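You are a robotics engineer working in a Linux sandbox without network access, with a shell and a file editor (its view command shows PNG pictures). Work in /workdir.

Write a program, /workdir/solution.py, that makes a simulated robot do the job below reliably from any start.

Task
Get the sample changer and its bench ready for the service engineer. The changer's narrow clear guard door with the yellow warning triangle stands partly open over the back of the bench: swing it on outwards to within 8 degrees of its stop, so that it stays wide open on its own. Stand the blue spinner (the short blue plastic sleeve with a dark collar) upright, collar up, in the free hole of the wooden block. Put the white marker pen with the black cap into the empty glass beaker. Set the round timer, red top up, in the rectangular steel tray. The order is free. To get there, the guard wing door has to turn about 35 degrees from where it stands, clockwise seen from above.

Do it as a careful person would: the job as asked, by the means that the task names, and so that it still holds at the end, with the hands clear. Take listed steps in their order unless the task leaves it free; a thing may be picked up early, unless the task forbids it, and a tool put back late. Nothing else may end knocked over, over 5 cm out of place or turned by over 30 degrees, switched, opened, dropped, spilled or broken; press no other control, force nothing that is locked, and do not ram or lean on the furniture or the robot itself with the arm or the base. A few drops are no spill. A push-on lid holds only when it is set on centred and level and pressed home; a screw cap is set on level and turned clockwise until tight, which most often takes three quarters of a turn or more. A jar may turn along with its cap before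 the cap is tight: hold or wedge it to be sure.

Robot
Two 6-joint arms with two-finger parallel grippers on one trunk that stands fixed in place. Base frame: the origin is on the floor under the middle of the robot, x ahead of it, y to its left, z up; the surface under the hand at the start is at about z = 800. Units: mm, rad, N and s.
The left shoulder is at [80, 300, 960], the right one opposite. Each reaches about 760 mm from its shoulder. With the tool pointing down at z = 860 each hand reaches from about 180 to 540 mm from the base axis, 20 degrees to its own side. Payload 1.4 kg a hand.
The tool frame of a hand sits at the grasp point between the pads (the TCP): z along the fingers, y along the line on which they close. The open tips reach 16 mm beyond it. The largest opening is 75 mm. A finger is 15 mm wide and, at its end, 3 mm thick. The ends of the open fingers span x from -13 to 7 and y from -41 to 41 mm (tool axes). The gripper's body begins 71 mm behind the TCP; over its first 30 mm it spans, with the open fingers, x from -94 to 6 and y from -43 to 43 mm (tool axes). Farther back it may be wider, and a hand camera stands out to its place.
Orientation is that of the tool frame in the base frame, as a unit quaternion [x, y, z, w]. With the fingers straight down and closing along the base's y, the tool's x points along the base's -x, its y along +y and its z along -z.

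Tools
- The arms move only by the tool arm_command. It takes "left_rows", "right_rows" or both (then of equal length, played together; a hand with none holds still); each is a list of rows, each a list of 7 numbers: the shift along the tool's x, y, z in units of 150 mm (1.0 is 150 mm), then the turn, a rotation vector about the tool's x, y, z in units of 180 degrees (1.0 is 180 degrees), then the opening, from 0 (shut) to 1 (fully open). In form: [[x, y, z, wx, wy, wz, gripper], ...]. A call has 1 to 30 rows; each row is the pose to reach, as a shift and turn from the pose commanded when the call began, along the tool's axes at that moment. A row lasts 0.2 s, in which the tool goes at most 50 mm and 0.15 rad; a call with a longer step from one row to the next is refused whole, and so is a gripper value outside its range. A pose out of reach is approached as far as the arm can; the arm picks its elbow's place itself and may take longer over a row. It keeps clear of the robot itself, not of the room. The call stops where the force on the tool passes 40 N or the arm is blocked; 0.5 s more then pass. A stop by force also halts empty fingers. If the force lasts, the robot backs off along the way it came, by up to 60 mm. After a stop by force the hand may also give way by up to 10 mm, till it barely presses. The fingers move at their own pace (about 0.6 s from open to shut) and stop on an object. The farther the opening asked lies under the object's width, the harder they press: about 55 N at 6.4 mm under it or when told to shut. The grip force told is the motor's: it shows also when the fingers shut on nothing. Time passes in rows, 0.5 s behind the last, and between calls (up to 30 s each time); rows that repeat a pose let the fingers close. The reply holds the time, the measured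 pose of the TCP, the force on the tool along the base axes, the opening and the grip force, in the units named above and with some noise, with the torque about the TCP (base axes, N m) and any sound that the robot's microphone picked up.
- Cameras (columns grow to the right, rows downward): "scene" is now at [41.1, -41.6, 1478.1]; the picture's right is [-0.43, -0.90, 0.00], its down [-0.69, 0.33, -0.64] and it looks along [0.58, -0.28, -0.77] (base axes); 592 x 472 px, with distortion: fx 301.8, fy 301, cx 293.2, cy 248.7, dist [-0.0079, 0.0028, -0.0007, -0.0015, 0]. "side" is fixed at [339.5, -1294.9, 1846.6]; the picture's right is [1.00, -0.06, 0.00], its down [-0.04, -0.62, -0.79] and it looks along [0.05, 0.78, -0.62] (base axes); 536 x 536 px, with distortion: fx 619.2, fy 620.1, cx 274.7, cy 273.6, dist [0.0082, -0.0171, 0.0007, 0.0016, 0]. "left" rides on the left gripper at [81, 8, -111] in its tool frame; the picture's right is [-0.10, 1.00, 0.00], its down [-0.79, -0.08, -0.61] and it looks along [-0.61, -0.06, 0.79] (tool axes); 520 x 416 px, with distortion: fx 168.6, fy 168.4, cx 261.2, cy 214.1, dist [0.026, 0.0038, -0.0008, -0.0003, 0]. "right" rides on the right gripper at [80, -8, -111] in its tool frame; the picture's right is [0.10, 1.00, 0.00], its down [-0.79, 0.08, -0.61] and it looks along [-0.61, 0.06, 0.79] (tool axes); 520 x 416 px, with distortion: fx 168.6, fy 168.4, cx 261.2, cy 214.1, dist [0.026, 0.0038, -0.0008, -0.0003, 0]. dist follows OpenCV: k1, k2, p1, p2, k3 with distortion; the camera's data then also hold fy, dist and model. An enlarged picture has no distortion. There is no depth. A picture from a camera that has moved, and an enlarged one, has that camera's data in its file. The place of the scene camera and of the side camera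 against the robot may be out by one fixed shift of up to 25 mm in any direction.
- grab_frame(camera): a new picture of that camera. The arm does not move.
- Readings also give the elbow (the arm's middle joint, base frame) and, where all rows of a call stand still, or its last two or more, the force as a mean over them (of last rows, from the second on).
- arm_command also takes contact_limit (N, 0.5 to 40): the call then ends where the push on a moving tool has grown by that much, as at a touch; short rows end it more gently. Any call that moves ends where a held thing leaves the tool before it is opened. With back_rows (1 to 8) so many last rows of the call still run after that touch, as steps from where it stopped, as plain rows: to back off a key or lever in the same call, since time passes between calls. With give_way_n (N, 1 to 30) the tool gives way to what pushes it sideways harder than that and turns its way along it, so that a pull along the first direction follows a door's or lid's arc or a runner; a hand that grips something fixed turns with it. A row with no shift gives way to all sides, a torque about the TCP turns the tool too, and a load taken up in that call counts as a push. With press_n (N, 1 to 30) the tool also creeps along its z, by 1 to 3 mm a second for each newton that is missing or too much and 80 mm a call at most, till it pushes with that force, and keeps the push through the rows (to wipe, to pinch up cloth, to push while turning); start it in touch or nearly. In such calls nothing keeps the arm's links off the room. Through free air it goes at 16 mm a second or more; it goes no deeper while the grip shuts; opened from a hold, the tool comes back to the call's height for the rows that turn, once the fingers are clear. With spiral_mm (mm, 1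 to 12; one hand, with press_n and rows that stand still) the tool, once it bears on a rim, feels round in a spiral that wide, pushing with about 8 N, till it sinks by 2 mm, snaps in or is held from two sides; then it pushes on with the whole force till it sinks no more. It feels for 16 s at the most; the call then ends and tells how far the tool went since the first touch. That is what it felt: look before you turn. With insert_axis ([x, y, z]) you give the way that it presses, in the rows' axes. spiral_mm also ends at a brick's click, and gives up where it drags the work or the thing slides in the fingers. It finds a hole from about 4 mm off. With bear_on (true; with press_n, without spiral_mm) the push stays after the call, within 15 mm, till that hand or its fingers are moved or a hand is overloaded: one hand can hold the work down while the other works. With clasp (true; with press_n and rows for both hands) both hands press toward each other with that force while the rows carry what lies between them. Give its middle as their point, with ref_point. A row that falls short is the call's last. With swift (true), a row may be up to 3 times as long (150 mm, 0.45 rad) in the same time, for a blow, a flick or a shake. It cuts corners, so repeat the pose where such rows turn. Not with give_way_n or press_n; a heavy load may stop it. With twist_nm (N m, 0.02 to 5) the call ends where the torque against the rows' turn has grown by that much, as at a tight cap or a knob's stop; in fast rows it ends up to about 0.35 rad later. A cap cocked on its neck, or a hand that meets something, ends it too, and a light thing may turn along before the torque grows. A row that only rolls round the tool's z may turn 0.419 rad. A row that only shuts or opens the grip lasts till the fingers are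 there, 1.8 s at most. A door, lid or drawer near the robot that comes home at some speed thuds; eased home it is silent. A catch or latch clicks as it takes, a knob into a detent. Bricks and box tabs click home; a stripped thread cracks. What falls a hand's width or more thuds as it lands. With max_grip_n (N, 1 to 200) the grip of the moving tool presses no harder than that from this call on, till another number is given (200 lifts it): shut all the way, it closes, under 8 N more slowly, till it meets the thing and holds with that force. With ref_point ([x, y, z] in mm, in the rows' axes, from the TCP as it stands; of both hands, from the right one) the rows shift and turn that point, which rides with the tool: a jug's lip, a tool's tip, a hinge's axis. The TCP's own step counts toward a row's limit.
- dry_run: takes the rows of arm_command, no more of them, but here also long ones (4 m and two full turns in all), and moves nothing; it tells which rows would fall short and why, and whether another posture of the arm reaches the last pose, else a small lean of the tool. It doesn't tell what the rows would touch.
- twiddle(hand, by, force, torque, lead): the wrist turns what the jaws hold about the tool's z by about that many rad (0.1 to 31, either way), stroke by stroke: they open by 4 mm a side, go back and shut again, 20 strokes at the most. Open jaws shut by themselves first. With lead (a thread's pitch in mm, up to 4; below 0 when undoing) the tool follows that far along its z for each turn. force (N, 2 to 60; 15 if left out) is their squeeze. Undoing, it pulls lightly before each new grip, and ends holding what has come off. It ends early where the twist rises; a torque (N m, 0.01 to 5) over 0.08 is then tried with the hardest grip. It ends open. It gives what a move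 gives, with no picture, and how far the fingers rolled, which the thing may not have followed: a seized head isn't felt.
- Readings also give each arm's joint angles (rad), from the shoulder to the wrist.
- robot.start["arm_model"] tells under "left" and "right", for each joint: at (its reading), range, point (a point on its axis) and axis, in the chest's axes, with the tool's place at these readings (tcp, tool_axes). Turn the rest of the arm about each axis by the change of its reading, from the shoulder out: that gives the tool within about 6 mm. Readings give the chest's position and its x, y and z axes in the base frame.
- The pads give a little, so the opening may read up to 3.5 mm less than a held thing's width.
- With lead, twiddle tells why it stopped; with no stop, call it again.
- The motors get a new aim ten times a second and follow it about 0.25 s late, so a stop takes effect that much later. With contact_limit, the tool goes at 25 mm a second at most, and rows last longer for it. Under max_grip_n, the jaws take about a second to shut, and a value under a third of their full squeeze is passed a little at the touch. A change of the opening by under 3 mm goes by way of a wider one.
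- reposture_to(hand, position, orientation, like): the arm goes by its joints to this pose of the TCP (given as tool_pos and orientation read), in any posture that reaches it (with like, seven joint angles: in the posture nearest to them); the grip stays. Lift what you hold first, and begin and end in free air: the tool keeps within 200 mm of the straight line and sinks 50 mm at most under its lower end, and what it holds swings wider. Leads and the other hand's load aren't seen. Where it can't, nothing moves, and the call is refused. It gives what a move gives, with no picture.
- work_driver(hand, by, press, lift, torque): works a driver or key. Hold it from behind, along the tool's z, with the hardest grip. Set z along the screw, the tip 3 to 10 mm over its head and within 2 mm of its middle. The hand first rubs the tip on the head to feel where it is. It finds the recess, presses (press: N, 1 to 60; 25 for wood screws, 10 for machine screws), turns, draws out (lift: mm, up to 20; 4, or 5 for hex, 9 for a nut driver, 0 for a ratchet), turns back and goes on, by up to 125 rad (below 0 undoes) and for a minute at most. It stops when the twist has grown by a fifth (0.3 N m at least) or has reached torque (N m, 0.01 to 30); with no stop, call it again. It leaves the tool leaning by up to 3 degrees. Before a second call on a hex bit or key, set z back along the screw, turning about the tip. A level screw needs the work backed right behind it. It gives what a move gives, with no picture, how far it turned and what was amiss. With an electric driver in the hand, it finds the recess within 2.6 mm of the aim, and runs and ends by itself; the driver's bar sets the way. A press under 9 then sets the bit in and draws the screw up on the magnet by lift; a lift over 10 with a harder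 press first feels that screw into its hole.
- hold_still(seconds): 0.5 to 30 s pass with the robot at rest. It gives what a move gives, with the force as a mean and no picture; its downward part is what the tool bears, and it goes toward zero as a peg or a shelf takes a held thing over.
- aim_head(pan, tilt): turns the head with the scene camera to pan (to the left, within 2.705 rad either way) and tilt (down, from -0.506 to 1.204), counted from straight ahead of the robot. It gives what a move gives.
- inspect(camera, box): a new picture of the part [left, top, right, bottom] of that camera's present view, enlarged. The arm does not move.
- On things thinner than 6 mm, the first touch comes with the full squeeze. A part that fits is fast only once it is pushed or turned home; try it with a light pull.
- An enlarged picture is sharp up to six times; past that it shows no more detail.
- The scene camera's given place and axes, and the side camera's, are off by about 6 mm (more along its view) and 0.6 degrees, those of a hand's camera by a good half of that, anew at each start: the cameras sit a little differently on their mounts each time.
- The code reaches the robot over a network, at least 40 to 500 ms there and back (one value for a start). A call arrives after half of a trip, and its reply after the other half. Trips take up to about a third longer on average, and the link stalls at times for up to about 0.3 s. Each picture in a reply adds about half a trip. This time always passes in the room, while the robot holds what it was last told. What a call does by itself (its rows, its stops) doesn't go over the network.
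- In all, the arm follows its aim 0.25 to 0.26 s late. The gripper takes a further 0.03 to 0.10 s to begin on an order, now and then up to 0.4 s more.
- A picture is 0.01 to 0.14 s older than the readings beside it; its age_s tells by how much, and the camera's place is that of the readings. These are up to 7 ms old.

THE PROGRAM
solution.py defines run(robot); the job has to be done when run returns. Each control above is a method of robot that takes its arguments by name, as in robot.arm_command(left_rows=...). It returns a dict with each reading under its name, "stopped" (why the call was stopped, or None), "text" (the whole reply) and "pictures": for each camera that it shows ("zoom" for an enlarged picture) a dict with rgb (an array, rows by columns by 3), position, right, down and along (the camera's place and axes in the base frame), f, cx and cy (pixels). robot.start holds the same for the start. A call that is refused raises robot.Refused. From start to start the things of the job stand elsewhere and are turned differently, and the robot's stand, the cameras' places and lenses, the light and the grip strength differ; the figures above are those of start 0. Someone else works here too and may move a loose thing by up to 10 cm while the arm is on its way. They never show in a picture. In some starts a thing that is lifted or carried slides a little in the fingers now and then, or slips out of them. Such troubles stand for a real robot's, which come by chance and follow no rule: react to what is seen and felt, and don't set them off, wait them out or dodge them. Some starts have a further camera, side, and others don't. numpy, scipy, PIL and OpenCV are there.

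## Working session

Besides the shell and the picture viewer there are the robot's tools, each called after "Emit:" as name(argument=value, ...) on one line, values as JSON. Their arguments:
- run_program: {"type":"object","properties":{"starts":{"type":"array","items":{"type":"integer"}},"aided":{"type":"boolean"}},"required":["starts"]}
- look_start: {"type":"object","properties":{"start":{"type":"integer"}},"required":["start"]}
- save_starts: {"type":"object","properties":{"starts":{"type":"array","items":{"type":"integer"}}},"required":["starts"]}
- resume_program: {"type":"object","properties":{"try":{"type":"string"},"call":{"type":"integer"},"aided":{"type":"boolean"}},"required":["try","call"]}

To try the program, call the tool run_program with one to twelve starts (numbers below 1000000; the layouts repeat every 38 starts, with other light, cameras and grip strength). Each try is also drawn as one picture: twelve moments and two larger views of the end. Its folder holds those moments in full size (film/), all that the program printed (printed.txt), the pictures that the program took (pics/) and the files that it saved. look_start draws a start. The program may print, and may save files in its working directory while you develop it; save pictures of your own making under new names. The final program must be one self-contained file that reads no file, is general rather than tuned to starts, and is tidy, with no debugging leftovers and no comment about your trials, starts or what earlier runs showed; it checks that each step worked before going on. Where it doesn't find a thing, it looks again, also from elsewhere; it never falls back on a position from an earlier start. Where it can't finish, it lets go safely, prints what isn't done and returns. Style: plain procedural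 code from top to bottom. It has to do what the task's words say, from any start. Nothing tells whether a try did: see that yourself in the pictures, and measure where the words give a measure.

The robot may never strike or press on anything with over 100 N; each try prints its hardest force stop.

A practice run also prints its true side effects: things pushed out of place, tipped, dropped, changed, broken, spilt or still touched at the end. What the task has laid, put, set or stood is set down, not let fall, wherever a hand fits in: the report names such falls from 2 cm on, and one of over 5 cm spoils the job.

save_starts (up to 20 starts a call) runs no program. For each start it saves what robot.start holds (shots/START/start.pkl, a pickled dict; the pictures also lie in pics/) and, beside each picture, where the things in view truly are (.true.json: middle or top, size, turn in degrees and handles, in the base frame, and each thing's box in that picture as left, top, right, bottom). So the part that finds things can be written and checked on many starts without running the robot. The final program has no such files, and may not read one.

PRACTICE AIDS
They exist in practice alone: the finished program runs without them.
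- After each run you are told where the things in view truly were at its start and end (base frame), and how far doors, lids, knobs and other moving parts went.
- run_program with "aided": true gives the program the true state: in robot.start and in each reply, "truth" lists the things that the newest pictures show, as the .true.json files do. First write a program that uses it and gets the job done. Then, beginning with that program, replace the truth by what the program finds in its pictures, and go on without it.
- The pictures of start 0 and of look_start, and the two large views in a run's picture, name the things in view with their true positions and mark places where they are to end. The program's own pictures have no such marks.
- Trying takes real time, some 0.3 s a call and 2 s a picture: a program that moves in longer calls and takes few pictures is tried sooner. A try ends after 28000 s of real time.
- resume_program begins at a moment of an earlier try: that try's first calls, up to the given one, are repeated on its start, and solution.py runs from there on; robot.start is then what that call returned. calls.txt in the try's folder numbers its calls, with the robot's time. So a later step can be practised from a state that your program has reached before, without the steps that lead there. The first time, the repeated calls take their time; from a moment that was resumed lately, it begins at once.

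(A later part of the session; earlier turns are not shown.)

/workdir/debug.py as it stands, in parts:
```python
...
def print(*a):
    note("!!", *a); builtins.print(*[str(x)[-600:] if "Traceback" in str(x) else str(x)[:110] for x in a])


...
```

View /workdir/v/a.png

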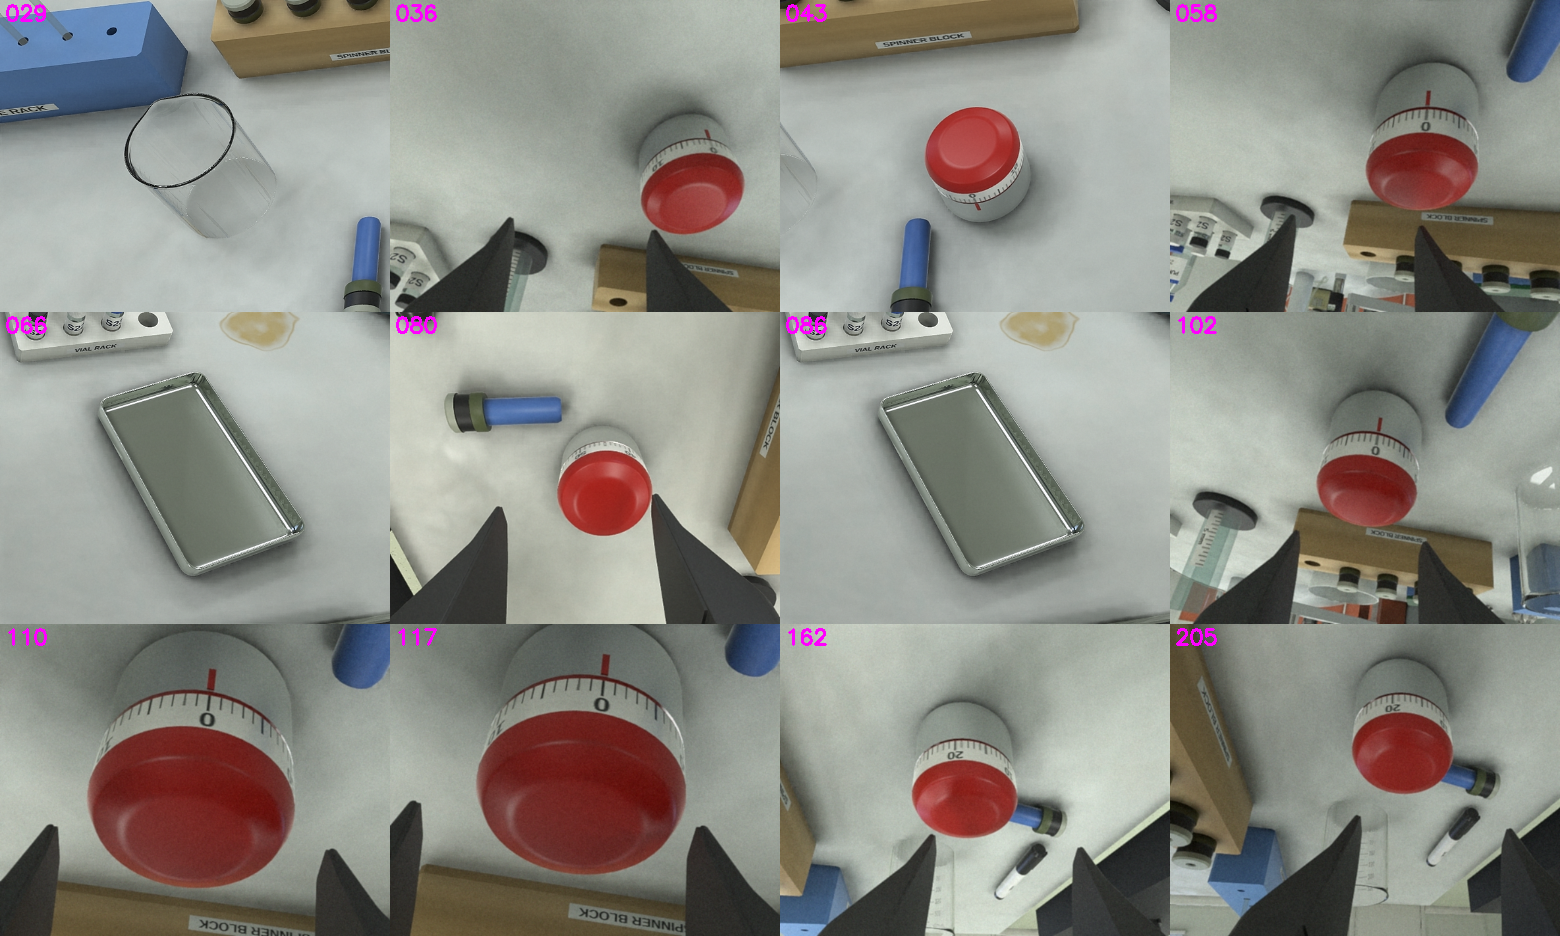

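```bash
cd /workdir && cat > solution.py <<'EOF'
def run(robot):
    print("\n".join(l for l in robot.start["text"].split("\n") if not l.startswith(("left_", "chest", "head"))))
EOF
cat L; cat S; cat hooks.py | head -40
```

```text
#!/bin/bash
# L RUN START [pattern] : compact log
f=$(ls -d /workdir/runs/$(printf %03d $1)_start$2)/log.txt
if [ -z "$3" ]; then grep -v "^    #" $f | grep -v "way room" | cut -c1-210; else sed -n "$3p" $f | cut -c1-210; fi
#!/bin/bash
# S RUN [START] : key lines
for d in $(ls -d /workdir/runs/$(printf %03d $1)_start${2:-*}); do echo "== $d"; grep -E "^!!|plan|confirm|depth|foot|door .*\} [0-9]" $d/log.txt | sed -E 's/ x \[[^]]*\] z \[[^]]*\] s [0-9.]*//; s/\] +\[[^]]*\] /] /' | cut -c1-110; done

_place_timer = place_timer
DROPPED = []


def place_timer(hand):
    if DROPPED:
        return _place_timer(hand)
    DROPPED.append(1)
    toward = go_over("timer", hand, 60, 0)
    tray = find_tray(grab(hand), things["tray"]["p"], 120)
    k = int(things["tray"]["p"][0]) % 4
    off = [[70, 36], [-60, 26], [-70, -36], [20, -48]][k]
    settle(hand, *stand(state["held"][hand], point(tray, [*off, 66]), UP, pose(hand)[1]), 3)
    state["held"].pop(hand)
    set_grip(hand, OPEN)
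    raise Trouble("test drop")


PLACERS["timer"] = place_timer
_still = still_to_do


def still_to_do():
    return ["timer"] * (not in_place("timer") or "timer" in state["lifted"])


def open_door(hand):
    DROPPED.clear()
    return True
```

Emit:
resume_program(try="028_start1037", call=100)

```text
start 1037: the program ran to its end; ended at 123 s after 0 calls; force stops 0; side effects: none; picture: runs/029_start1037/film.png
truly, at the start (base frame, mm): guard wing door middle [761.0, 92.0, 1194.0], turned to 65.0 degrees (shut 0.0, open 100.0); spare spinner middle [313.0, 151.0, 811.0], turned -90.0 degrees; free spinner block hole top [520.0, 60.0, 806.0], turned -90.0 degrees; marker pen middle [270.0, 270.0, 809.0], turned -90.0 degrees; lab beaker middle [390.0, 257.0, 847.0], turned -147.0 degrees; kitchen timer middle [378.0, 15.0, 817.0], turned -92.0 degrees; parts tray middle [346.0, -314.0, 812.0], turned 10.0 degrees; vial cap middle [535.0, -278.0, 861.0], turned -90.0 degrees; sample vial middle [535.0, -278.0, 834.0], turned -90.0 degrees; vial cap middle [535.0, -232.0, 861.0], turned -90.0 degrees; sample vial middle [535.0, -232.0, 834.0], turned -90.0 degrees; vial cap middle [535.0, -186.0, 861.0], turned -90.0 degrees; vial rack middle [560.0, -255.0, 812.0], turned -90.0 degrees; sample vial middle [535.0, -186.0, 834.0], turned -90.0 degrees; vial cap middle [585.0, -278.0, 861.0], turned -90.0 degrees; sample vial middle [585.0, -278.0, 834.0], turned -90.0 degrees
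truly, at the end (base frame, mm): guard wing door middle [761.0, 92.0, 1194.0], turned to 65.0 degrees (shut 0.0, open 100.0); spare spinner middle [313.0, 151.0, 811.0], turned -90.0 degrees; free spinner block hole top [520.0, 60.0, 806.0], turned -90.0 degrees; marker pen middle [270.0, 270.0, 809.0], turned -90.0 degrees; lab beaker middle [390.0, 257.0, 847.0], turned -147.0 degrees; kitchen timer middle [378.0, 106.0, 817.0], turned -91.0 degrees; parts tray middle [346.0, -314.0, 812.0], turned 10.0 degrees; dial middle [378.0, 106.0, 848.0], turned to 0.0 degrees (shut 0.0, open 355.0); bare spinner middle [520.0, 105.0, 843.0], turned -30.0 degrees; bare spinner middle [520.0, 150.0, 843.0], turned -49.0 degrees; spinner block middle [520.0, 150.0, 828.0], turned -90.0 degrees; bare spinner middle [520.0, 195.0, 843.0], turned -71.0 degrees; bare spinner middle [520.0, 240.0, 843.0], turned -90.0 degrees; depth gauge middle [530.0, -60.0, 865.0], turned -90.0 degrees; empty blue-capped tube middle [505.0, 366.0, 895.0], turned -90.0 degrees; tube cap middle [505.0, 366.0, 982.0], turned -90.0 degrees
truly, parts that move: guard wing door turns from 0 (shut) to 100 (open) degrees: 65 at the start, 65 to 65 on the way, 65 at the end; dial turns from 0 (shut) to 355 (open) degrees: 0 at the start, 0 to 0 on the way, 0 at the end
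time: 123.1
right_tool_pos: [367.2, 116.8, 892.0]
right_orientation: [-0.002, 0.989, -0.003, 0.149]
right_ft_force: [2.1, 2.9, -1.4]
right_moment: [0.61, -0.44, -0.03]
right_opening: 75.1
right_gripper_force: 0.1
right_joint angles: [0.948, 1.119, 0.0, 0.445, 1.405, 1.815, 0.923]
right_elbow: [210.0, -90.8, 1075.1]
right joints allow a turn about the tool's z of: [1.047, 0.0]
```

Emit:
resume_program(try="028_start1037", call=102)

```text
start 1037: the program ran to its end; ended at 125 s after 0 calls; force stops 0; side effects: timer/top is still touched; picture: runs/030_start1037/film.png
truly, at the start (base frame, mm): guard wing door middle [761.0, 92.0, 1194.0], turned to 65.0 degrees (shut 0.0, open 100.0); spare spinner middle [313.0, 151.0, 811.0], turned -90.0 degrees; free spinner block hole top [520.0, 60.0, 806.0], turned -90.0 degrees; marker pen middle [270.0, 270.0, 809.0], turned -90.0 degrees; lab beaker middle [390.0, 257.0, 847.0], turned -147.0 degrees; kitchen timer middle [378.0, 15.0, 817.0], turned -92.0 degrees; parts tray middle [346.0, -314.0, 812.0], turned 10.0 degrees; vial cap middle [535.0, -278.0, 861.0], turned -90.0 degrees; sample vial middle [535.0, -278.0, 834.0], turned -90.0 degrees; vial cap middle [535.0, -232.0, 861.0], turned -90.0 degrees; sample vial middle [535.0, -232.0, 834.0], turned -90.0 degrees; vial cap middle [535.0, -186.0, 861.0], turned -90.0 degrees; vial rack middle [560.0, -255.0, 812.0], turned -90.0 degrees; sample vial middle [535.0, -186.0, 834.0], turned -90.0 degrees; vial cap middle [585.0, -278.0, 861.0], turned -90.0 degrees; sample vial middle [585.0, -278.0, 834.0], turned -90.0 degrees
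truly, at the end (base frame, mm): guard wing door middle [761.0, 92.0, 1194.0], turned to 65.0 degrees (shut 0.0, open 100.0); spare spinner middle [313.0, 151.0, 811.0], turned -90.0 degrees; free spinner block hole top [520.0, 60.0, 806.0], turned -90.0 degrees; marker pen middle [270.0, 270.0, 809.0], turned -90.0 degrees; lab beaker middle [390.0, 257.0, 847.0], turned -147.0 degrees; kitchen timer middle [377.0, 105.0, 818.0], turned -89.0 degrees; parts tray middle [346.0, -314.0, 812.0], turned 10.0 degrees; dial middle [377.0, 106.0, 848.0], turned to 13.2 degrees (shut 0.0, open 355.0); bare spinner middle [520.0, 105.0, 843.0], turned -30.0 degrees; bare spinner middle [520.0, 150.0, 843.0], turned -49.0 degrees; spinner block middle [520.0, 150.0, 828.0], turned -90.0 degrees; bare spinner middle [520.0, 195.0, 843.0], turned -71.0 degrees; bare spinner middle [520.0, 240.0, 843.0], turned -90.0 degrees; depth gauge middle [530.0, -60.0, 865.0], turned -90.0 degrees; empty blue-capped tube middle [505.0, 366.0, 895.0], turned -90.0 degrees; tube cap middle [505.0, 366.0, 982.0], turned -90.0 degrees
truly, parts that move: guard wing door turns from 0 (shut) to 100 (open) degrees: 65 at the start, 65 to 65 on the way, 65 at the end; dial turns from 0 (shut) to 355 (open) degrees: 0 at the start, 0 to 13.2 on the way, 13.2 at the end
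time: 125.1
right_tool_pos: [361.3, 108.2, 883.4]
right_orientation: [0.0, 0.989, 0.001, 0.147]
right_ft_force: [2.3, 4.1, 12.8]
right_moment: [0.18, 0.08, 0.0]
right_opening: 74.9
right_gripper_force: 0.1
right_joint angles: [0.944, 0.977, 0.0, 0.752, 1.234, 1.808, 0.923]
right_elbow: [200.0, -105.8, 1108.1]
right joints allow a turn about the tool's z of: [1.047, -2.967]
```

Emit:
resume_program(try="028_start1037", call=103)

```text
start 1037: the program ran to its end; ended at 126 s after 0 calls; force stops 0; side effects: none; picture: runs/031_start1037/film.png
truly, at the start (base frame, mm): guard wing door middle [761.0, 92.0, 1194.0], turned to 65.0 degrees (shut 0.0, open 100.0); spare spinner middle [313.0, 151.0, 811.0], turned -90.0 degrees; free spinner block hole top [520.0, 60.0, 806.0], turned -90.0 degrees; marker pen middle [270.0, 270.0, 809.0], turned -90.0 degrees; lab beaker middle [390.0, 257.0, 847.0], turned -147.0 degrees; kitchen timer middle [378.0, 15.0, 817.0], turned -92.0 degrees; parts tray middle [346.0, -314.0, 812.0], turned 10.0 degrees; vial cap middle [535.0, -278.0, 861.0], turned -90.0 degrees; sample vial middle [535.0, -278.0, 834.0], turned -90.0 degrees; vial cap middle [535.0, -232.0, 861.0], turned -90.0 degrees; sample vial middle [535.0, -232.0, 834.0], turned -90.0 degrees; vial cap middle [535.0, -186.0, 861.0], turned -90.0 degrees; vial rack middle [560.0, -255.0, 812.0], turned -90.0 degrees; sample vial middle [535.0, -186.0, 834.0], turned -90.0 degrees; vial cap middle [585.0, -278.0, 861.0], turned -90.0 degrees; sample vial middle [585.0, -278.0, 834.0], turned -90.0 degrees
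truly, at the end (base frame, mm): guard wing door middle [761.0, 92.0, 1194.0], turned to 65.0 degrees (shut 0.0, open 100.0); spare spinner middle [313.0, 151.0, 811.0], turned -90.0 degrees; free spinner block hole top [520.0, 60.0, 806.0], turned -90.0 degrees; marker pen middle [270.0, 270.0, 809.0], turned -90.0 degrees; lab beaker middle [390.0, 257.0, 847.0], turned -147.0 degrees; kitchen timer middle [377.0, 104.0, 817.0], turned -89.0 degrees; parts tray middle [346.0, -314.0, 812.0], turned 10.0 degrees; dial middle [377.0, 104.0, 848.0], turned to 10.2 degrees (shut 0.0, open 355.0); bare spinner middle [520.0, 105.0, 843.0], turned -30.0 degrees; bare spinner middle [520.0, 150.0, 843.0], turned -49.0 degrees; spinner block middle [520.0, 150.0, 828.0], turned -90.0 degrees; bare spinner middle [520.0, 195.0, 843.0], turned -71.0 degrees; bare spinner middle [520.0, 240.0, 843.0], turned -90.0 degrees; depth gauge middle [530.0, -60.0, 865.0], turned -90.0 degrees; empty blue-capped tube middle [505.0, 366.0, 895.0], turned -90.0 degrees; tube cap middle [505.0, 366.0, 982.0], turned -90.0 degrees
truly, parts that move: guard wing door turns from 0 (shut) to 100 (open) degrees: 65 at the start, 65 to 65 on the way, 65 at the end; dial turns from 0 (shut) to 355 (open) degrees: 0 at the start, 0 to 12.7 on the way, 10.2 at the end
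time: 126.4
right_tool_pos: [370.1, 119.7, 897.2]
right_orientation: [0.001, 0.989, 0.009, 0.149]
right_ft_force: [-6.4, -9.7, -2.0]
right_moment: [0.58, -0.36, 0.0]
right_opening: 75.1
right_gripper_force: 0.1
right_joint angles: [0.941, 1.117, 0.0, 0.428, 1.401, 1.799, 0.922]
right_elbow: [211.0, -91.8, 1076.1]
right joints allow a turn about the tool's z of: [1.047, 0.0]
```

Emit:
resume_program(try="028_start1037", call=104)

```text
start 1037: the program ran to its end; ended at 128 s after 0 calls; force stops 0; side effects: none; picture: runs/032_start1037/film.png
truly, at the start (base frame, mm): guard wing door middle [761.0, 92.0, 1194.0], turned to 65.0 degrees (shut 0.0, open 100.0); spare spinner middle [313.0, 151.0, 811.0], turned -90.0 degrees; free spinner block hole top [520.0, 60.0, 806.0], turned -90.0 degrees; marker pen middle [270.0, 270.0, 809.0], turned -90.0 degrees; lab beaker middle [390.0, 257.0, 847.0], turned -147.0 degrees; kitchen timer middle [378.0, 15.0, 817.0], turned -92.0 degrees; parts tray middle [346.0, -314.0, 812.0], turned 10.0 degrees; vial cap middle [535.0, -278.0, 861.0], turned -90.0 degrees; sample vial middle [535.0, -278.0, 834.0], turned -90.0 degrees; vial cap middle [535.0, -232.0, 861.0], turned -90.0 degrees; sample vial middle [535.0, -232.0, 834.0], turned -90.0 degrees; vial cap middle [535.0, -186.0, 861.0], turned -90.0 degrees; vial rack middle [560.0, -255.0, 812.0], turned -90.0 degrees; sample vial middle [535.0, -186.0, 834.0], turned -90.0 degrees; vial cap middle [585.0, -278.0, 861.0], turned -90.0 degrees; sample vial middle [585.0, -278.0, 834.0], turned -90.0 degrees
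truly, at the end (base frame, mm): guard wing door middle [761.0, 92.0, 1194.0], turned to 65.0 degrees (shut 0.0, open 100.0); spare spinner middle [313.0, 151.0, 811.0], turned -90.0 degrees; free spinner block hole top [520.0, 60.0, 806.0], turned -90.0 degrees; marker pen middle [270.0, 270.0, 809.0], turned -90.0 degrees; lab beaker middle [390.0, 257.0, 847.0], turned -147.0 degrees; kitchen timer middle [377.0, 104.0, 817.0], turned -89.0 degrees; parts tray middle [346.0, -314.0, 812.0], turned 10.0 degrees; dial middle [377.0, 104.0, 848.0], turned to 10.3 degrees (shut 0.0, open 355.0); bare spinner middle [520.0, 105.0, 843.0], turned -30.0 degrees; bare spinner middle [520.0, 150.0, 843.0], turned -49.0 degrees; spinner block middle [520.0, 150.0, 828.0], turned -90.0 degrees; bare spinner middle [520.0, 195.0, 843.0], turned -71.0 degrees; bare spinner middle [520.0, 240.0, 843.0], turned -90.0 degrees; depth gauge middle [530.0, -60.0, 865.0], turned -90.0 degrees; empty blue-capped tube middle [505.0, 366.0, 895.0], turned -90.0 degrees; tube cap middle [505.0, 366.0, 982.0], turned -90.0 degrees
truly, parts that move: guard wing door turns from 0 (shut) to 100 (open) degrees: 65 at the start, 65 to 65 on the way, 65 at the end; dial turns from 0 (shut) to 355 (open) degrees: 0 at the start, 0 to 12.7 on the way, 10.3 at the end
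time: 127.5
right_tool_pos: [369.8, 120.1, 893.1]
right_orientation: [0.001, 0.989, 0.008, 0.148]
right_ft_force: [-3.3, -5.6, -3.8]
right_moment: [0.77, -0.46, 0.0]
right_opening: 75.1
right_gripper_force: 0.1
right_joint angles: [0.942, 1.121, 0.0, 0.436, 1.395, 1.799, 0.922]
right_elbow: [212.0, -90.8, 1075.1]
right hand out of reach, approached as far as the arm can: row 2 (row 2: joint 4 at its end (1 is at the shoulder); short by 12.0 mm and 0.017 rad)
right joints allow a turn about the tool's z of: [1.047, 0.0]
```

```bash
cd /workdir && cp final_v24.py solution.py && grep -n "#D" src/*.py | cut -c1-170; cat t14.py; ./L 24 433 1,140
```

```text
src/c_arms.py:91:        log_move(hand, part, options)  #D
src/d_plan.py:190:        log("way room %.0f lift %.0f %.0f" % (room, h0, h1))  #D
src/e_steps.py:19:    log_pic(pic, camera, shift)  #D
src/e_steps.py:47:    log("mount", hand, fingers["p"], fingers["score"])  #D
src/e_steps.py:94:            log("row", block)  #D
src/e_steps.py:126:    log_things(names)  #D
src/e_steps.py:148:    log("in hand", name, pinch, np.degrees(np.arcsin(held["R"][0, 2])), "->", point(state["held"][hand], grip_point), np.degrees(np.arcsin(state["held"
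src/e_steps.py:180:    log_move(hand, [(start + most * direction, R)], "press", True)  #D
src/e_steps.py:214:    log("far", name, seen, "shift", shift)  #D
src/e_steps.py:228:        log("near", name, again, grasp_pose(name, again, grasp)[0] - p)  #D
src/e_steps.py:234:    log_grasp(name, hand)  #D
src/e_steps.py:305:            log("placing", score, np.degrees(wrap(toward - np.pi)), back, room)  #D
src/e_steps.py:317:    log("confirm", home, seen and (seen["p"] - things[home]["p"], seen["R"][:, 2] * 57.3, seen["score"]))  #D
src/e_steps.py:340:    log("foot", foot)  #D
src/e_steps.py:371:        log("hole", hole["p"], seen["score"], "gap", gap, relative(rod, hole["p"], hole["R"])["R"][:2, 2] * 57.3)  #D
src/e_steps.py:372:        log_insert(hand)  #D
src/e_steps.py:397:    log("depth", depth)  #D
src/e_steps.py:423:    log("depth", depth)  #D
src/e_steps.py:515:            log("plan", max(options, key=lambda option: option[0]))  #D
src/e_steps.py:543:    log("door", np.degrees(toward), margin(toward))  #D
src/e_steps.py:575:    log("door", door)  #D
src/e_steps.py:583:        log("door", door, np.degrees(turned))  #D
src/e_steps.py:597:    log_start(robot)  #D
import glob,pickle,time,sys
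log=lambda *a:None
for f in sorted(glob.glob('/workdir/src/[a-d]_*.py')): exec(open(f).read())
np.set_printoptions(precision=0,suppress=True,linewidth=200)
L=pickle.load(open('layouts.pkl','rb'))
def setup(d):
    things.clear();o=np.array([d['piv'][0]-816,d['piv'][1],0])
    things['block']={'p':np.array([520,-50,800.])+o,'R':rot('Z',-np.pi/2)};things['row']=dict(things['block'])
    things['spinner']={'p':np.array([350,-49,808.])+o,'R':lying(np.pi,.09)}
    things['pen']={'p':np.array([270,137.5,809.])+o,'R':lying(-np.pi/2)}
    things['beaker']={'p':on_bench(d['beaker']),'R':np.eye(3)};things['timer']={'p':on_bench(d['timer']),'R':np.eye(3)}
    things['tray']={'p':on_bench(d['tray']),'R':rot('Z',np.radians(d['trayyaw']))}
def show(n,P):
    if not P: return n[:3]+' NONE'
    e,h,g,spot=P[0];s='%s %.2f %s t%.0f/%.0f/%.0f'%(n[:3],e,h[0],*np.degrees(g[:3]))+" g%d"%g[3]
    if spot: s+=' ->%s az%.0f'%((point(spot,[0,0,GRIPS[n][0][0]])-point(things[n],[0,0,GRIPS[n][0][0]]))[:2],np.degrees(azimuth(-spot['R'][:,2])));things[n]=spot;s+=' then '+show(n,plans(n))
    else:
        pl=placings(n,h,relative(things[n],*grasp_pose(n,things[n],g)))[0];s+=' pl %.2f@%.0f'%(pl[0],np.degrees(wrap(pl[1]-np.pi)))
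    return s
if __name__=='__main__':
  for d in L:
    setup(d);t0=time.time();s=''
    for n in('timer','spinner','pen'):
        s+=' | '+show(n,plans(n))
        if n=='timer': things[n]=dict(things['tray'])
        else: things.pop(n)
    print('%2d'%d['i'],s,'%.1fs'%(time.time()-t0))
[0 0] mount left [-1.6  3.3 -0.8] 0.62
[0 0] mount right [-1.9  1.1  4.5] 0.63
    #2 mv l n5 to [397.3 300.1 990.3] err [-0.8 -0.4 -4.1] rot 0.7 F [-2.7  0.7 -2.1] open 74.9  
    #3 mv l n7 to [ 319.5  298.6 1084.1] err [ 0.1 -0.3  4.9] rot 0.5 F [2.1 0.5 3.4] open 74.9  
    #4 mv l n19 to [  26.6  557.4 1084.1] err [ 1.7  1.3 -2.6] rot 0.2 F [1.3 0.5 0.7] open 74.9  
    #6 mv r n5 to [ 397.6 -303.   989.3] err [-0.6 -1.1 -4.9] rot 0.7 F [-1.1  0.8 -3.3] open 74.9  
    #7 mv r n6 to [ 319.5 -302.1 1084.1] err [-0.1 -0.2  3.6] rot 0.3 F [4.4 0.9 5.2] open 74.9  
    #8 mv r n19 to [  26.6 -557.4 1084.1] err [-0.5  1.5 -2. ] rot 0.5 F [0.9 0.1 1.3] open 74.9  
[11 17] row {p [578.8 -38.4 800. ] x [  0.4 -57.3   0. ] z [-0.   0.  57.3] s 0.84}
[19 17] seen timer {p [ 419.5 -179.6  800. ] x [57.2  2.7  0. ] z [-0.   0.  57.3] s 1.00} err [10.5 10.4]
[19 17] seen tray {p [ 370.8 -424.4  800. ] x [49.2 29.4  0. ] z [ 0.   0.  57.3] s 0.86} err [12.8 10.6]
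[19 17] seen spinner {p [408.3 -39.6 808. ] x [ -5.1   0.1 -57.1] z [-57.1   0.7   5.2] s 0.80} err [8.5 9.9]
[19 17] seen pen {p [328.6 147.6 809. ] x [  0.    0.  -57.3] z [  0.5 -57.3  -0. ] s 0.83} err [ 9.1 10.6]
[19 17] seen beaker {p [417.1  65.  800. ] x [57.3 -2.1  0. ] z [-0.  -0.  57.3] s 0.85} err [ 8.1 12. ]
[20 17] seen tray {p [ 370.8 -422.4  800. ] x [49.2 29.4  0. ] z [ 0.   0.  57.3] s 0.84} err [12.8 12.6]
[21 17] seen timer {p [ 419.5 -179.6  800. ] x [57.2  3.5  0. ] z [-0.   0.  57.3] s 1.00} err [10.5 10.4]
[22 17] seen block {p [578.8 -38.3 800. ] x [  0.4 -57.3  -0. ] z [-0.  -0.  57.3] s 0.84} err None
[24 17] seen spinner {p [408.2 -39.6 808. ] x [ -5.1   0.1 -57.1] z [-57.1   0.6   5.2] s 0.82} err [8.4 9.8]
[25 17] seen beaker {p [417.4  65.1 800. ] x [57.3 -1.8  0. ] z [-0.  -0.  57.3] s 0.84} err [ 8.4 12.1]
[27 17] seen pen {p [328.6 147.5 809. ] x [  0.    0.  -57.3] z [  0.5 -57.3  -0. ] s 0.82} err [ 9.2 10.5]
[27 17] plan (1.06 timer right (2.36 -0.30 0.00 0) None)
    #28 mv r n4 to [  25.9 -555.9 1082.1] err [-0.1  0.1 -0.1] rot 0.2 F [ 1.1 -0.6  0.5] open 74.9 {'max_grip_n': 200} 
[28 23] way room 28 lift 0 0
    #30 mv r n25 to [ 424.4 -208.2  920.4] err [-1.1  0.6  2.8] rot 0.7 F [3.2 0.  1.2] open 74.9  
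    #31 mv r n1 to [ 419.5 -179.6  912. ] err [-0.4  0.5  0.4] rot 0.1 F [-0.6 -1.4  1.3] open 74.9  
[32 30] far timer {p [ 408.1 -189.4  804.6] x [57.3 -1.2 -0.3] z [ 0.3  0.8 57.3] s 1.00} shift [-11.1  -9.    0. ]
    #33 mv r n2 to [ 408.4 -188.6  896.6] err [ 0.5  2.4 -5.5] rot 0.7 F [5.5 2.1 0.2] open 74.9  
    #34 mv r n1 to [ 408.4 -188.6  896.6] err [ 1.8 -1.  -0. ] rot 0.4 F [ 2.7  2.4 -0.5] open 74.9  
[35 32] near timer {p [ 407.2 -189.9  805.1] x [57.3 -0.6 -0.4] z [ 0.4  1.1 57.3] s 1.00} [-0.8 -0.3  0.4]
    #36 mv r n1 to [ 407.6 -188.9  889. ] err [-0.2 -0.7  1.3] rot 0.2 F [4.2 1.3 1. ] open 74.9  
[37 33] near timer {p [ 407.1 -188.7  805. ] x [57.3  0.6 -0.4] z [ 0.4  1.1 57.3] s 1.00} [-0.2  1.2 -0. ]
    #38 mv r n7 to [ 407.4 -187.7  827. ] err [2.5 0.3 8.5] rot 0.9 F [0.2 0.6 1.4] open 74.9  
    #39 mv r n1 to [ 407.4 -187.7  827. ] err [-0.8 -1.  -2.2] rot 0.2 F [-0.6 -0.4  0.8] open 74.9  
[39 36] grasp timer [ 406.6 -188.7  824.8] truth (409.00 -190.00 817.00)
    #40 mv r n4 to [ 406.6 -188.7  824.8] err [0.3 0.3 0.1] rot 0.2 F [ 0.  -0.4  2.2] open 60.8  
    #41 mv r n3 to [ 406.9 -188.4  864.9] err [ -5.9  -1.5 -13.1] rot 1.9 F [ 3.6  1.5 -4.3] open 60.8  
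    #42 mv r n1 to [ 406.9 -188.4  864.9] err [-1.3 -1.2 -0.9] rot 0.2 F [-2.9 -1.3 -4.4] open 60.8  
[43 39] in hand timer [ -9.6  -0.  -31.8] -16.58 -> [ -8.4   0.4 -29.9] [-17.1   0.4] (0.50 0.50)
[43 39] placing 1.17 -60.00 0 50.37
[44 39] way room 28 lift 0 25
    #46 mv r n9 to [ 359.9 -432.1  908.9] err [3.3 2.4 2.9] rot 0.8 F [ 3.8 -1.5 -0.9] open 60.8  
    #47 mv r n1 to [ 359.9 -432.1  883.9] err [-0.   1.5  5.5] rot 1.1 F [1.8 0.5 0.5] open 60.8  
[48 43] in hand timer [ -8.4   0.4 -29.9] -17.06 -> [ -8.2   0.7 -29.6] [-17.5   0.8] (0.48 0.48)
[48 43] confirm tray ([-14.  -2.   0.] [ 0.   0.  57.3] 0.78)
    #49 mv r n2 to [ 346.  -434.4  867.3] err [ 0.2 -0.2 -1.7] rot 0.5 F [-3.4  2.2 -1.8] open 60.8  
    #50 mv r n1 to [ 346.2 -434.6  785.6] err [ 0.7 -0.6 43.5] rot 0.2 F [0.5 0.5 4.8] open 60.8 press 
[51 51] in hand timer [ -8.2   0.7 -29.6] -17.50 -> [ -8.3   0.5 -29.5] [-17.8   0.7] (0.50 0.50)
[51 51] foot [ 346.3 -434.   806.8]
    #52 mv r n4 to [ 346.9 -435.2  829.1] err [ 1.6 -1.5 -0.8] rot 0.8 F [-0.5  0.8  2.9] open 74.9 {'max_grip_n': 200} 
    #53 mv r n5 to [ 348.5 -436.7  898.3] err [ -2.5   1.7 -11.2] rot 1.2 F [-0.4  1.  -4.8] open 74.9  
    #54 mv r n1 to [ 348.5 -436.7  898.3] err [ 1.1 -0.3  2.8] rot 0.1 F [ 4.1 -0.9 -0.2] open 74.9  
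[54 55] way room 28 lift 25 0
    #56 mv r n1 to [ 349.6 -437.   926.1] err [-0.6 -1.2 -0.8] rot 0.1 F [-0.1  1.2 -2.1] open 74.9  
    #57 mv r n15 to [  26.6 -557.4 1084.1] err [ 0.6  0.9 -2.2] rot 0.4 F [-1.  -2.   2.7] open 74.9  
[58 59] seen tray {p [ 359.7 -431.3  800. ] x [49.2 29.4  0. ] z [ 0.   0.  57.3] s 0.83} err [1.7 3.7]
[59 59] seen timer {p [ 352.2 -435.4  800. ] x [57.3  1.   0. ] z [-0.   0.  57.3] s 1.00} err [ 3.2 -1.4]
[60 59] seen block {p [567.7 -47.3 800. ] x [  0.4 -57.3  -0. ] z [-0.  -0.  57.3] s 0.84} err None
[62 59] seen spinner {p [397.3 -48.6 808. ] x [ -5.1   0.1 -57.1] z [-57.1   0.7   5.2] s 0.82} err [-2.6  0.9]
[63 59] seen beaker {p [406.   56.1 800. ] x [57.2 -2.8  0. ] z [-0.  -0.  57.3] s 0.85} err [-3.   3.1]
[65 59] seen pen {p [317.4 138.5 809. ] x [  0.    0.  -57.3] z [  0.5 -57.3  -0. ] s 0.82} err [-2.   1.6]
[65 59] plan (0.45 spinner right (3.14 -0.30 0.00 0) {p [ 369.  -141.9  808. ] x [ -3.9   3.4 -57.1] z [-43.2  37.2   5.2] s 0.82})
    #66 mv r n4 to [  27.2 -556.5 1081.9] err [-0.5  0.2  0.4] rot 0.2 F [ 0.7 -0.5  0. ] open 74.9 {'max_grip_n': 200} 
[66 63] way room 28 lift 0 0
    #68 mv r n25 to [ 400.8 -202.1  950.7] err [-3.8  0.   5.8] rot 0.5 F [-2.1 -1.7 -0.1] open 74.9  
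    #69 mv r n6 to [329.6 -47.7 911.1] err [ 2.2 -0.1 -1.2] rot 0.3 F [2.7 0.7 1.2] open 74.9  
[70 70] far spinner {p [403.2 -45.1 811.3] x [ -2.6  -0.  -57.2] z [-57.2  -0.9   2.6] s 0.87} shift [5.7 1.5 0. ]
    #71 mv r n4 to [335.2 -46.2 861.5] err [1.4 1.5 0.5] rot 0.8 F [-0.4  0.5  2.8] open 43.8  
[72 72] near spinner {p [400.4 -44.5 813.6] x [ -3.   -0.1 -57.2] z [-57.2  -0.9   3. ] s 0.83} [-2.8  0.7  2.6]
    #73 mv r n1 to [332.5 -45.5 856.1] err [ 1.1 -0.7  0.6] rot 0.4 F [-0.5 -0.2 -0.1] open 43.8  
[74 73] near spinner {p [399.  -43.4 813.4] x [ -3.1  -0.2 -57.2] z [-57.2  -1.    3.1] s 0.82} [-1.3  0.9 -0. ]
    #75 mv r n4 to [331.1 -44.6 824.1] err [ 0.1 -1.5  0. ] rot 0.3 F [-3.3 -5.2  0.9] open 43.8  
[75 74] grasp spinner [331.2 -46.1 824.1] truth (363.00 -49.00 811.00)
    #76 mv r n4 to [331.2 -46.1 824.1] err [-0.2  0.  -0.2] rot 0.1 F [-1.4 -1.5  2. ] open 23.7  
    #77 mv r n3 to [331.  -46.1 863.9] err [-3.3 -3.  -9.9] rot 1.2 F [ 0.4 -0.3 -2.2] open 23.7  
    #78 mv r n1 to [331.  -46.1 863.9] err [ 0.3 -0.1 -0.7] rot 0.4 F [-2.1 -2.2 -2.6] open 23.7  
[79 78] in hand spinner [2.1 0.  6.7] 69.80 -> [0.4 0.8 8.3] [69.7 -0.3] (0.67 0.67)
[79 78] way room 28 lift 0 0
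    #81 mv r n9 to [323.3 -96.2 861.1] err [0.2 4.5 3. ] rot 1.1 F [-1.6 -0.7 -1.3] open 23.7  
    #82 mv r n1 to [323.3 -96.2 861.1] err [-0.2  0.3  1.2] rot 0.3 F [1.9 1.9 0. ] open 23.7  
    #83 mv r n1 to [323.1 -95.9 782.3] err [ 1.7  0.3 40.4] rot 1.0 F [-1.1  0.6  5.3] open 23.4 press 
    #84 mv r n4 to [324.8 -95.6 822.7] err [-0.5 -0.4 -3.4] rot 0.0 F [-3.1 -1.6  3. ] open 37.8 {'max_grip_n': 200} 
    #85 mv r n4 to [324.3 -96.  869.3] err [ -2.7  -2.6 -11.2] rot 1.6 F [-0.4  0.8 -2.1] open 37.4  
    #86 mv r n1 to [324.3 -96.  869.3] err [ 1.  -1.   0.4] rot 0.4 F [-3.7 -1.6 -2.3] open 37.4  
[86 92] way room 28 lift 0 0
    #88 mv r n25 to [  73.4 -567.9 1070.3] err [ 0.6  0.6 -4.3] rot 0.9 F [ 0.  -0.2 -2.8] open 37.4  
    #89 mv r n2 to [  26.6 -557.4 1084.1] err [-1.  -0.4  0.3] rot 0.4 F [ 3.   2.6 -4.6] open 37.4  
[90 98] seen tray {p [ 365.3 -429.8  800. ] x [49.2 29.4  0. ] z [ 0.   0.  57.3] s 0.83} err [7.3 5.2]
[91 98] seen timer {p [ 358.2 -434.   800. ] x [57.3 -0.6  0. ] z [-0.   0.  57.3] s 1.00} err [ 9.2 -0. ]
[92 98] seen block {p [573.3 -45.8 800. ] x [  0.4 -57.3   0. ] z [-0.   0.  57.3] s 0.84} err None
[94 98] seen spinner {p [ 380.6 -141.1  808. ] x [ -3.9   3.4 -57.1] z [-43.   37.5   5.2] s 0.87} err [3.8 3.2]
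[95 98] seen beaker {p [411.9  57.7 800. ] x [57.3 -1.8  0. ] z [-0.  -0.  57.3] s 0.86} err [2.9 4.7]
[97 98] seen pen {p [323.1 140.1 809. ] x [  0.    0.  -57.3] z [  0.5 -57.3  -0. ] s 0.83} err [3.7 3.1]
[97 98] plan (1.11 spinner right (0.00 0.52 0.00 0) None)
    #98 mv r n4 to [  25.6 -557.8 1084.4] err [ 0.1 -0.1  0.3] rot 0.2 F [-0.3 -1.7 -1.8] open 74.6 {'max_grip_n': 200} 
[98 102] way room 28 lift 0 0
    #100 mv r n25 to [ 334.6 -441.1  987. ] err [-1.7  0.7  5.4] rot 0.6 F [-2.7  0.9  0.5] open 74.6  
    #101 mv r n21 to [329.6 -96.5 911.1] err [-2.4  0.2 -3.4] rot 0.9 F [-2.4 -5.9 -0.7] open 74.6  
[102 113] far spinner {p [ 381.6 -134.9  816.7] x [ -2.6   2.3 -57.2] z [-44.7  35.7   3.5] s 1.00} shift [-1.  4.  0.]
    #103 mv r n3 to [328.6 -92.6 867.8] err [ 1.6 -0.5  0.4] rot 0.3 F [-0.3 -1.2  1.7] open 43.5  
[104 114] near spinner {p [ 380.3 -133.   817.9] x [ -2.3   2.1 -57.2] z [-44.6  35.9   3.2] s 1.00} [-1.2  2.1  0.9]
    #105 mv r n1 to [327.4 -90.5 860.7] err [ 0.4 -0.5 -0.4] rot 0.5 F [0.9 2.2 1. ] open 43.5  
[106 115] near spinner {p [ 380.1 -133.   817.8] x [ -2.3   2.1 -57.2] z [-44.6  35.9   3.1] s 1.00} [-0.2 -0.  -0.2]
    #107 mv r n4 to [327.2 -90.5 828.5] err [0.8 0.5 1.2] rot 0.5 F [-0.6  1.3  1.6] open 43.5  
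[107 116] grasp spinner [328.  -90.  829.7] truth (349.00 -120.00 811.00)
    #108 mv r n4 to [328.  -90.  829.7] err [-0.2 -0.5 -0.4] rot 0.0 F [0.2 0.8 1.1] open 23.7  
    #109 mv r n3 to [327.8 -90.5 869.3] err [-2.9 -2.6 -9.1] rot 1.3 F [-0.4 -0.3 -2.7] open 23.7  
    #110 mv r n1 to [327.8 -90.5 869.3] err [-0.5 -0.1  0.2] rot 0.2 F [ 0.9  2.9 -2.7] open 23.7  
[111 120] in hand spinner [-4.4 -0.   7. ] -57.08 -> [-5.6 -0.5  8.6] [-58.3  -0.8] (1.00 1.00)
[111 120] placing 1.16 45.00 45 53.54
[112 120] way room 28 lift 25 0
    #114 mv r n1 to [327.3 -90.6 894.5] err [-0.4  0.5  0.7] rot 0.3 F [-0.4 -1.7 -3.3] open 23.7  
    #115 mv r n25 to [ 514.  -148.4  952.5] err [-2.6 -1.8 -4.9] rot 1.1 F [-0.9  0.  -1.9] open 23.7  
    #116 mv r n3 to [ 533.5 -170.5  978.7] err [-0.5 -0.3 -0.7] rot 0.2 F [-1.1  1.7 -2.5] open 23.7  
[117 128] in hand spinner [-5.6 -0.5  8.6] -58.33 -> [-5.4  0.5  8.6] [-58.3  -0.9] (1.00 1.00)
[117 128] confirm block ([  6.  -14.9  -1.2] [-1.9  2.4 57.2] 0.93)
    #118 mv r n3 to [ 565.8 -147.2  968.3] err [ 1.7  0.6 14.6] rot 1.7 F [-6.  -1.  -1.5] open 23.7  
    #119 mv r n1 to [ 565.8 -147.2  968.3] err [2.  0.  7.6] rot 1.3 F [ 0.4  0.2 -0.2] open 23.7  
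    #120 mv r n1 to [ 565.8 -147.2  968.3] err [0.2 0.  0.1] rot 0.3 F [-0.2 -1.1  0.9] open 23.7  
[121 131] in hand spinner [-5.4  0.5  8.6] -58.31 -> [-4.9 -0.1  6.4] [-57.7  -1.1] (0.93 0.93)
[121 131] hole [ 573.3 -141.7  859.6] 1.00 gap [ 4.3  2.2 41.5] [ 0.5 -0.5]
[121 131] truth spinner [  1.  -5. 130.] 1 148.00 (899.00 973.00)
    #122 mv r n4 to [ 564.2 -143.4  956.6] err [-1.1 -0.6 -2.9] rot 0.6 F [-1.2 -1.5  2.6] open 23.7  
[123 132] in hand spinner [-4.9 -0.1  6.4] -57.67 -> [-4.8  0.1  5.9] [-57.3  -1.1] (0.88 0.88)
[123 132] hole [ 572.5 -140.7  859.7] 1.00 gap [ 1.6 -1.3 27. ] [ 0.5 -0.2]
[123 132] truth spinner [ -2.  -3. 116.] 0 148.00 (884.00 959.00)
    #124 mv r n2 to [ 564.6 -142.6  947.7] err [ 0.5 -0.6 -0.5] rot 0.0 F [ 2.4 -0.6  1.9] open 23.7  
[125 134] in hand spinner [-4.8  0.1  5.9] -57.34 -> [-4.8 -0.1  5.7] [-57.2  -1.1] (0.88 0.88)
[125 134] hole [ 572.5 -140.5  859.5] 1.00 gap [ 0.9  0.6 20.7] [ 0.6 -0.3]
[125 134] truth spinner [  0.  -2. 109.] 0 148.00 (878.00 952.00)
    #126 mv r n2 to [ 564.7 -142.5  940.5] err [-1.   0.8  0.3] rot 0.0 F [-2.4 -2.1  1.8] open 23.7  
[127 135] in hand spinner [-4.8 -0.1  5.7] -57.20 -> [-4.7 -0.1  6.5] [-57.4  -1. ] (0.90 0.90)
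[127 135] hole [ 572.3 -140.3  859.3] 1.00 gap [-0.8 -0.4 14.1] [ 0.4 -0.2]
[127 135] truth spinner [ -1.   0. 102.] 0 148.00 (871.00 945.00)
    #128 mv r n2 to [ 564.3 -142.7  935.7] err [0.5 0.1 0.3] rot 0.1 F [-0.4  0.5  1. ] open 23.7  
[129 136] in hand spinner [-4.7 -0.1  6.5] -57.43 -> [-5.2  0.2  6.1] [-57.3  -1.1] (0.87 0.87)
[129 136] hole [ 572.5 -140.6  859.5] 1.00 gap [-0.7 -0.   9.7] [ 0.5 -0.1]
[129 136] truth spinner [-1.  0. 98.] 0 148.00 (867.00 941.00)
    #130 mv r n2 to [ 565.  -143.5  931.3] err [-0.1  0.6  1.9] rot 0.0 F [0.5 0.  2.4] open 23.7  
[131 137] in hand spinner [-5.2  0.2  6.1] -57.34 -> [-5.1 -0.3  6.4] [-57.4  -1. ] (0.88 0.88)
[131 137] hole [ 572.7 -141.2  859.4] 1.00 gap [-0.8  0.2  6.8] [ 0.4 -0.1]
```

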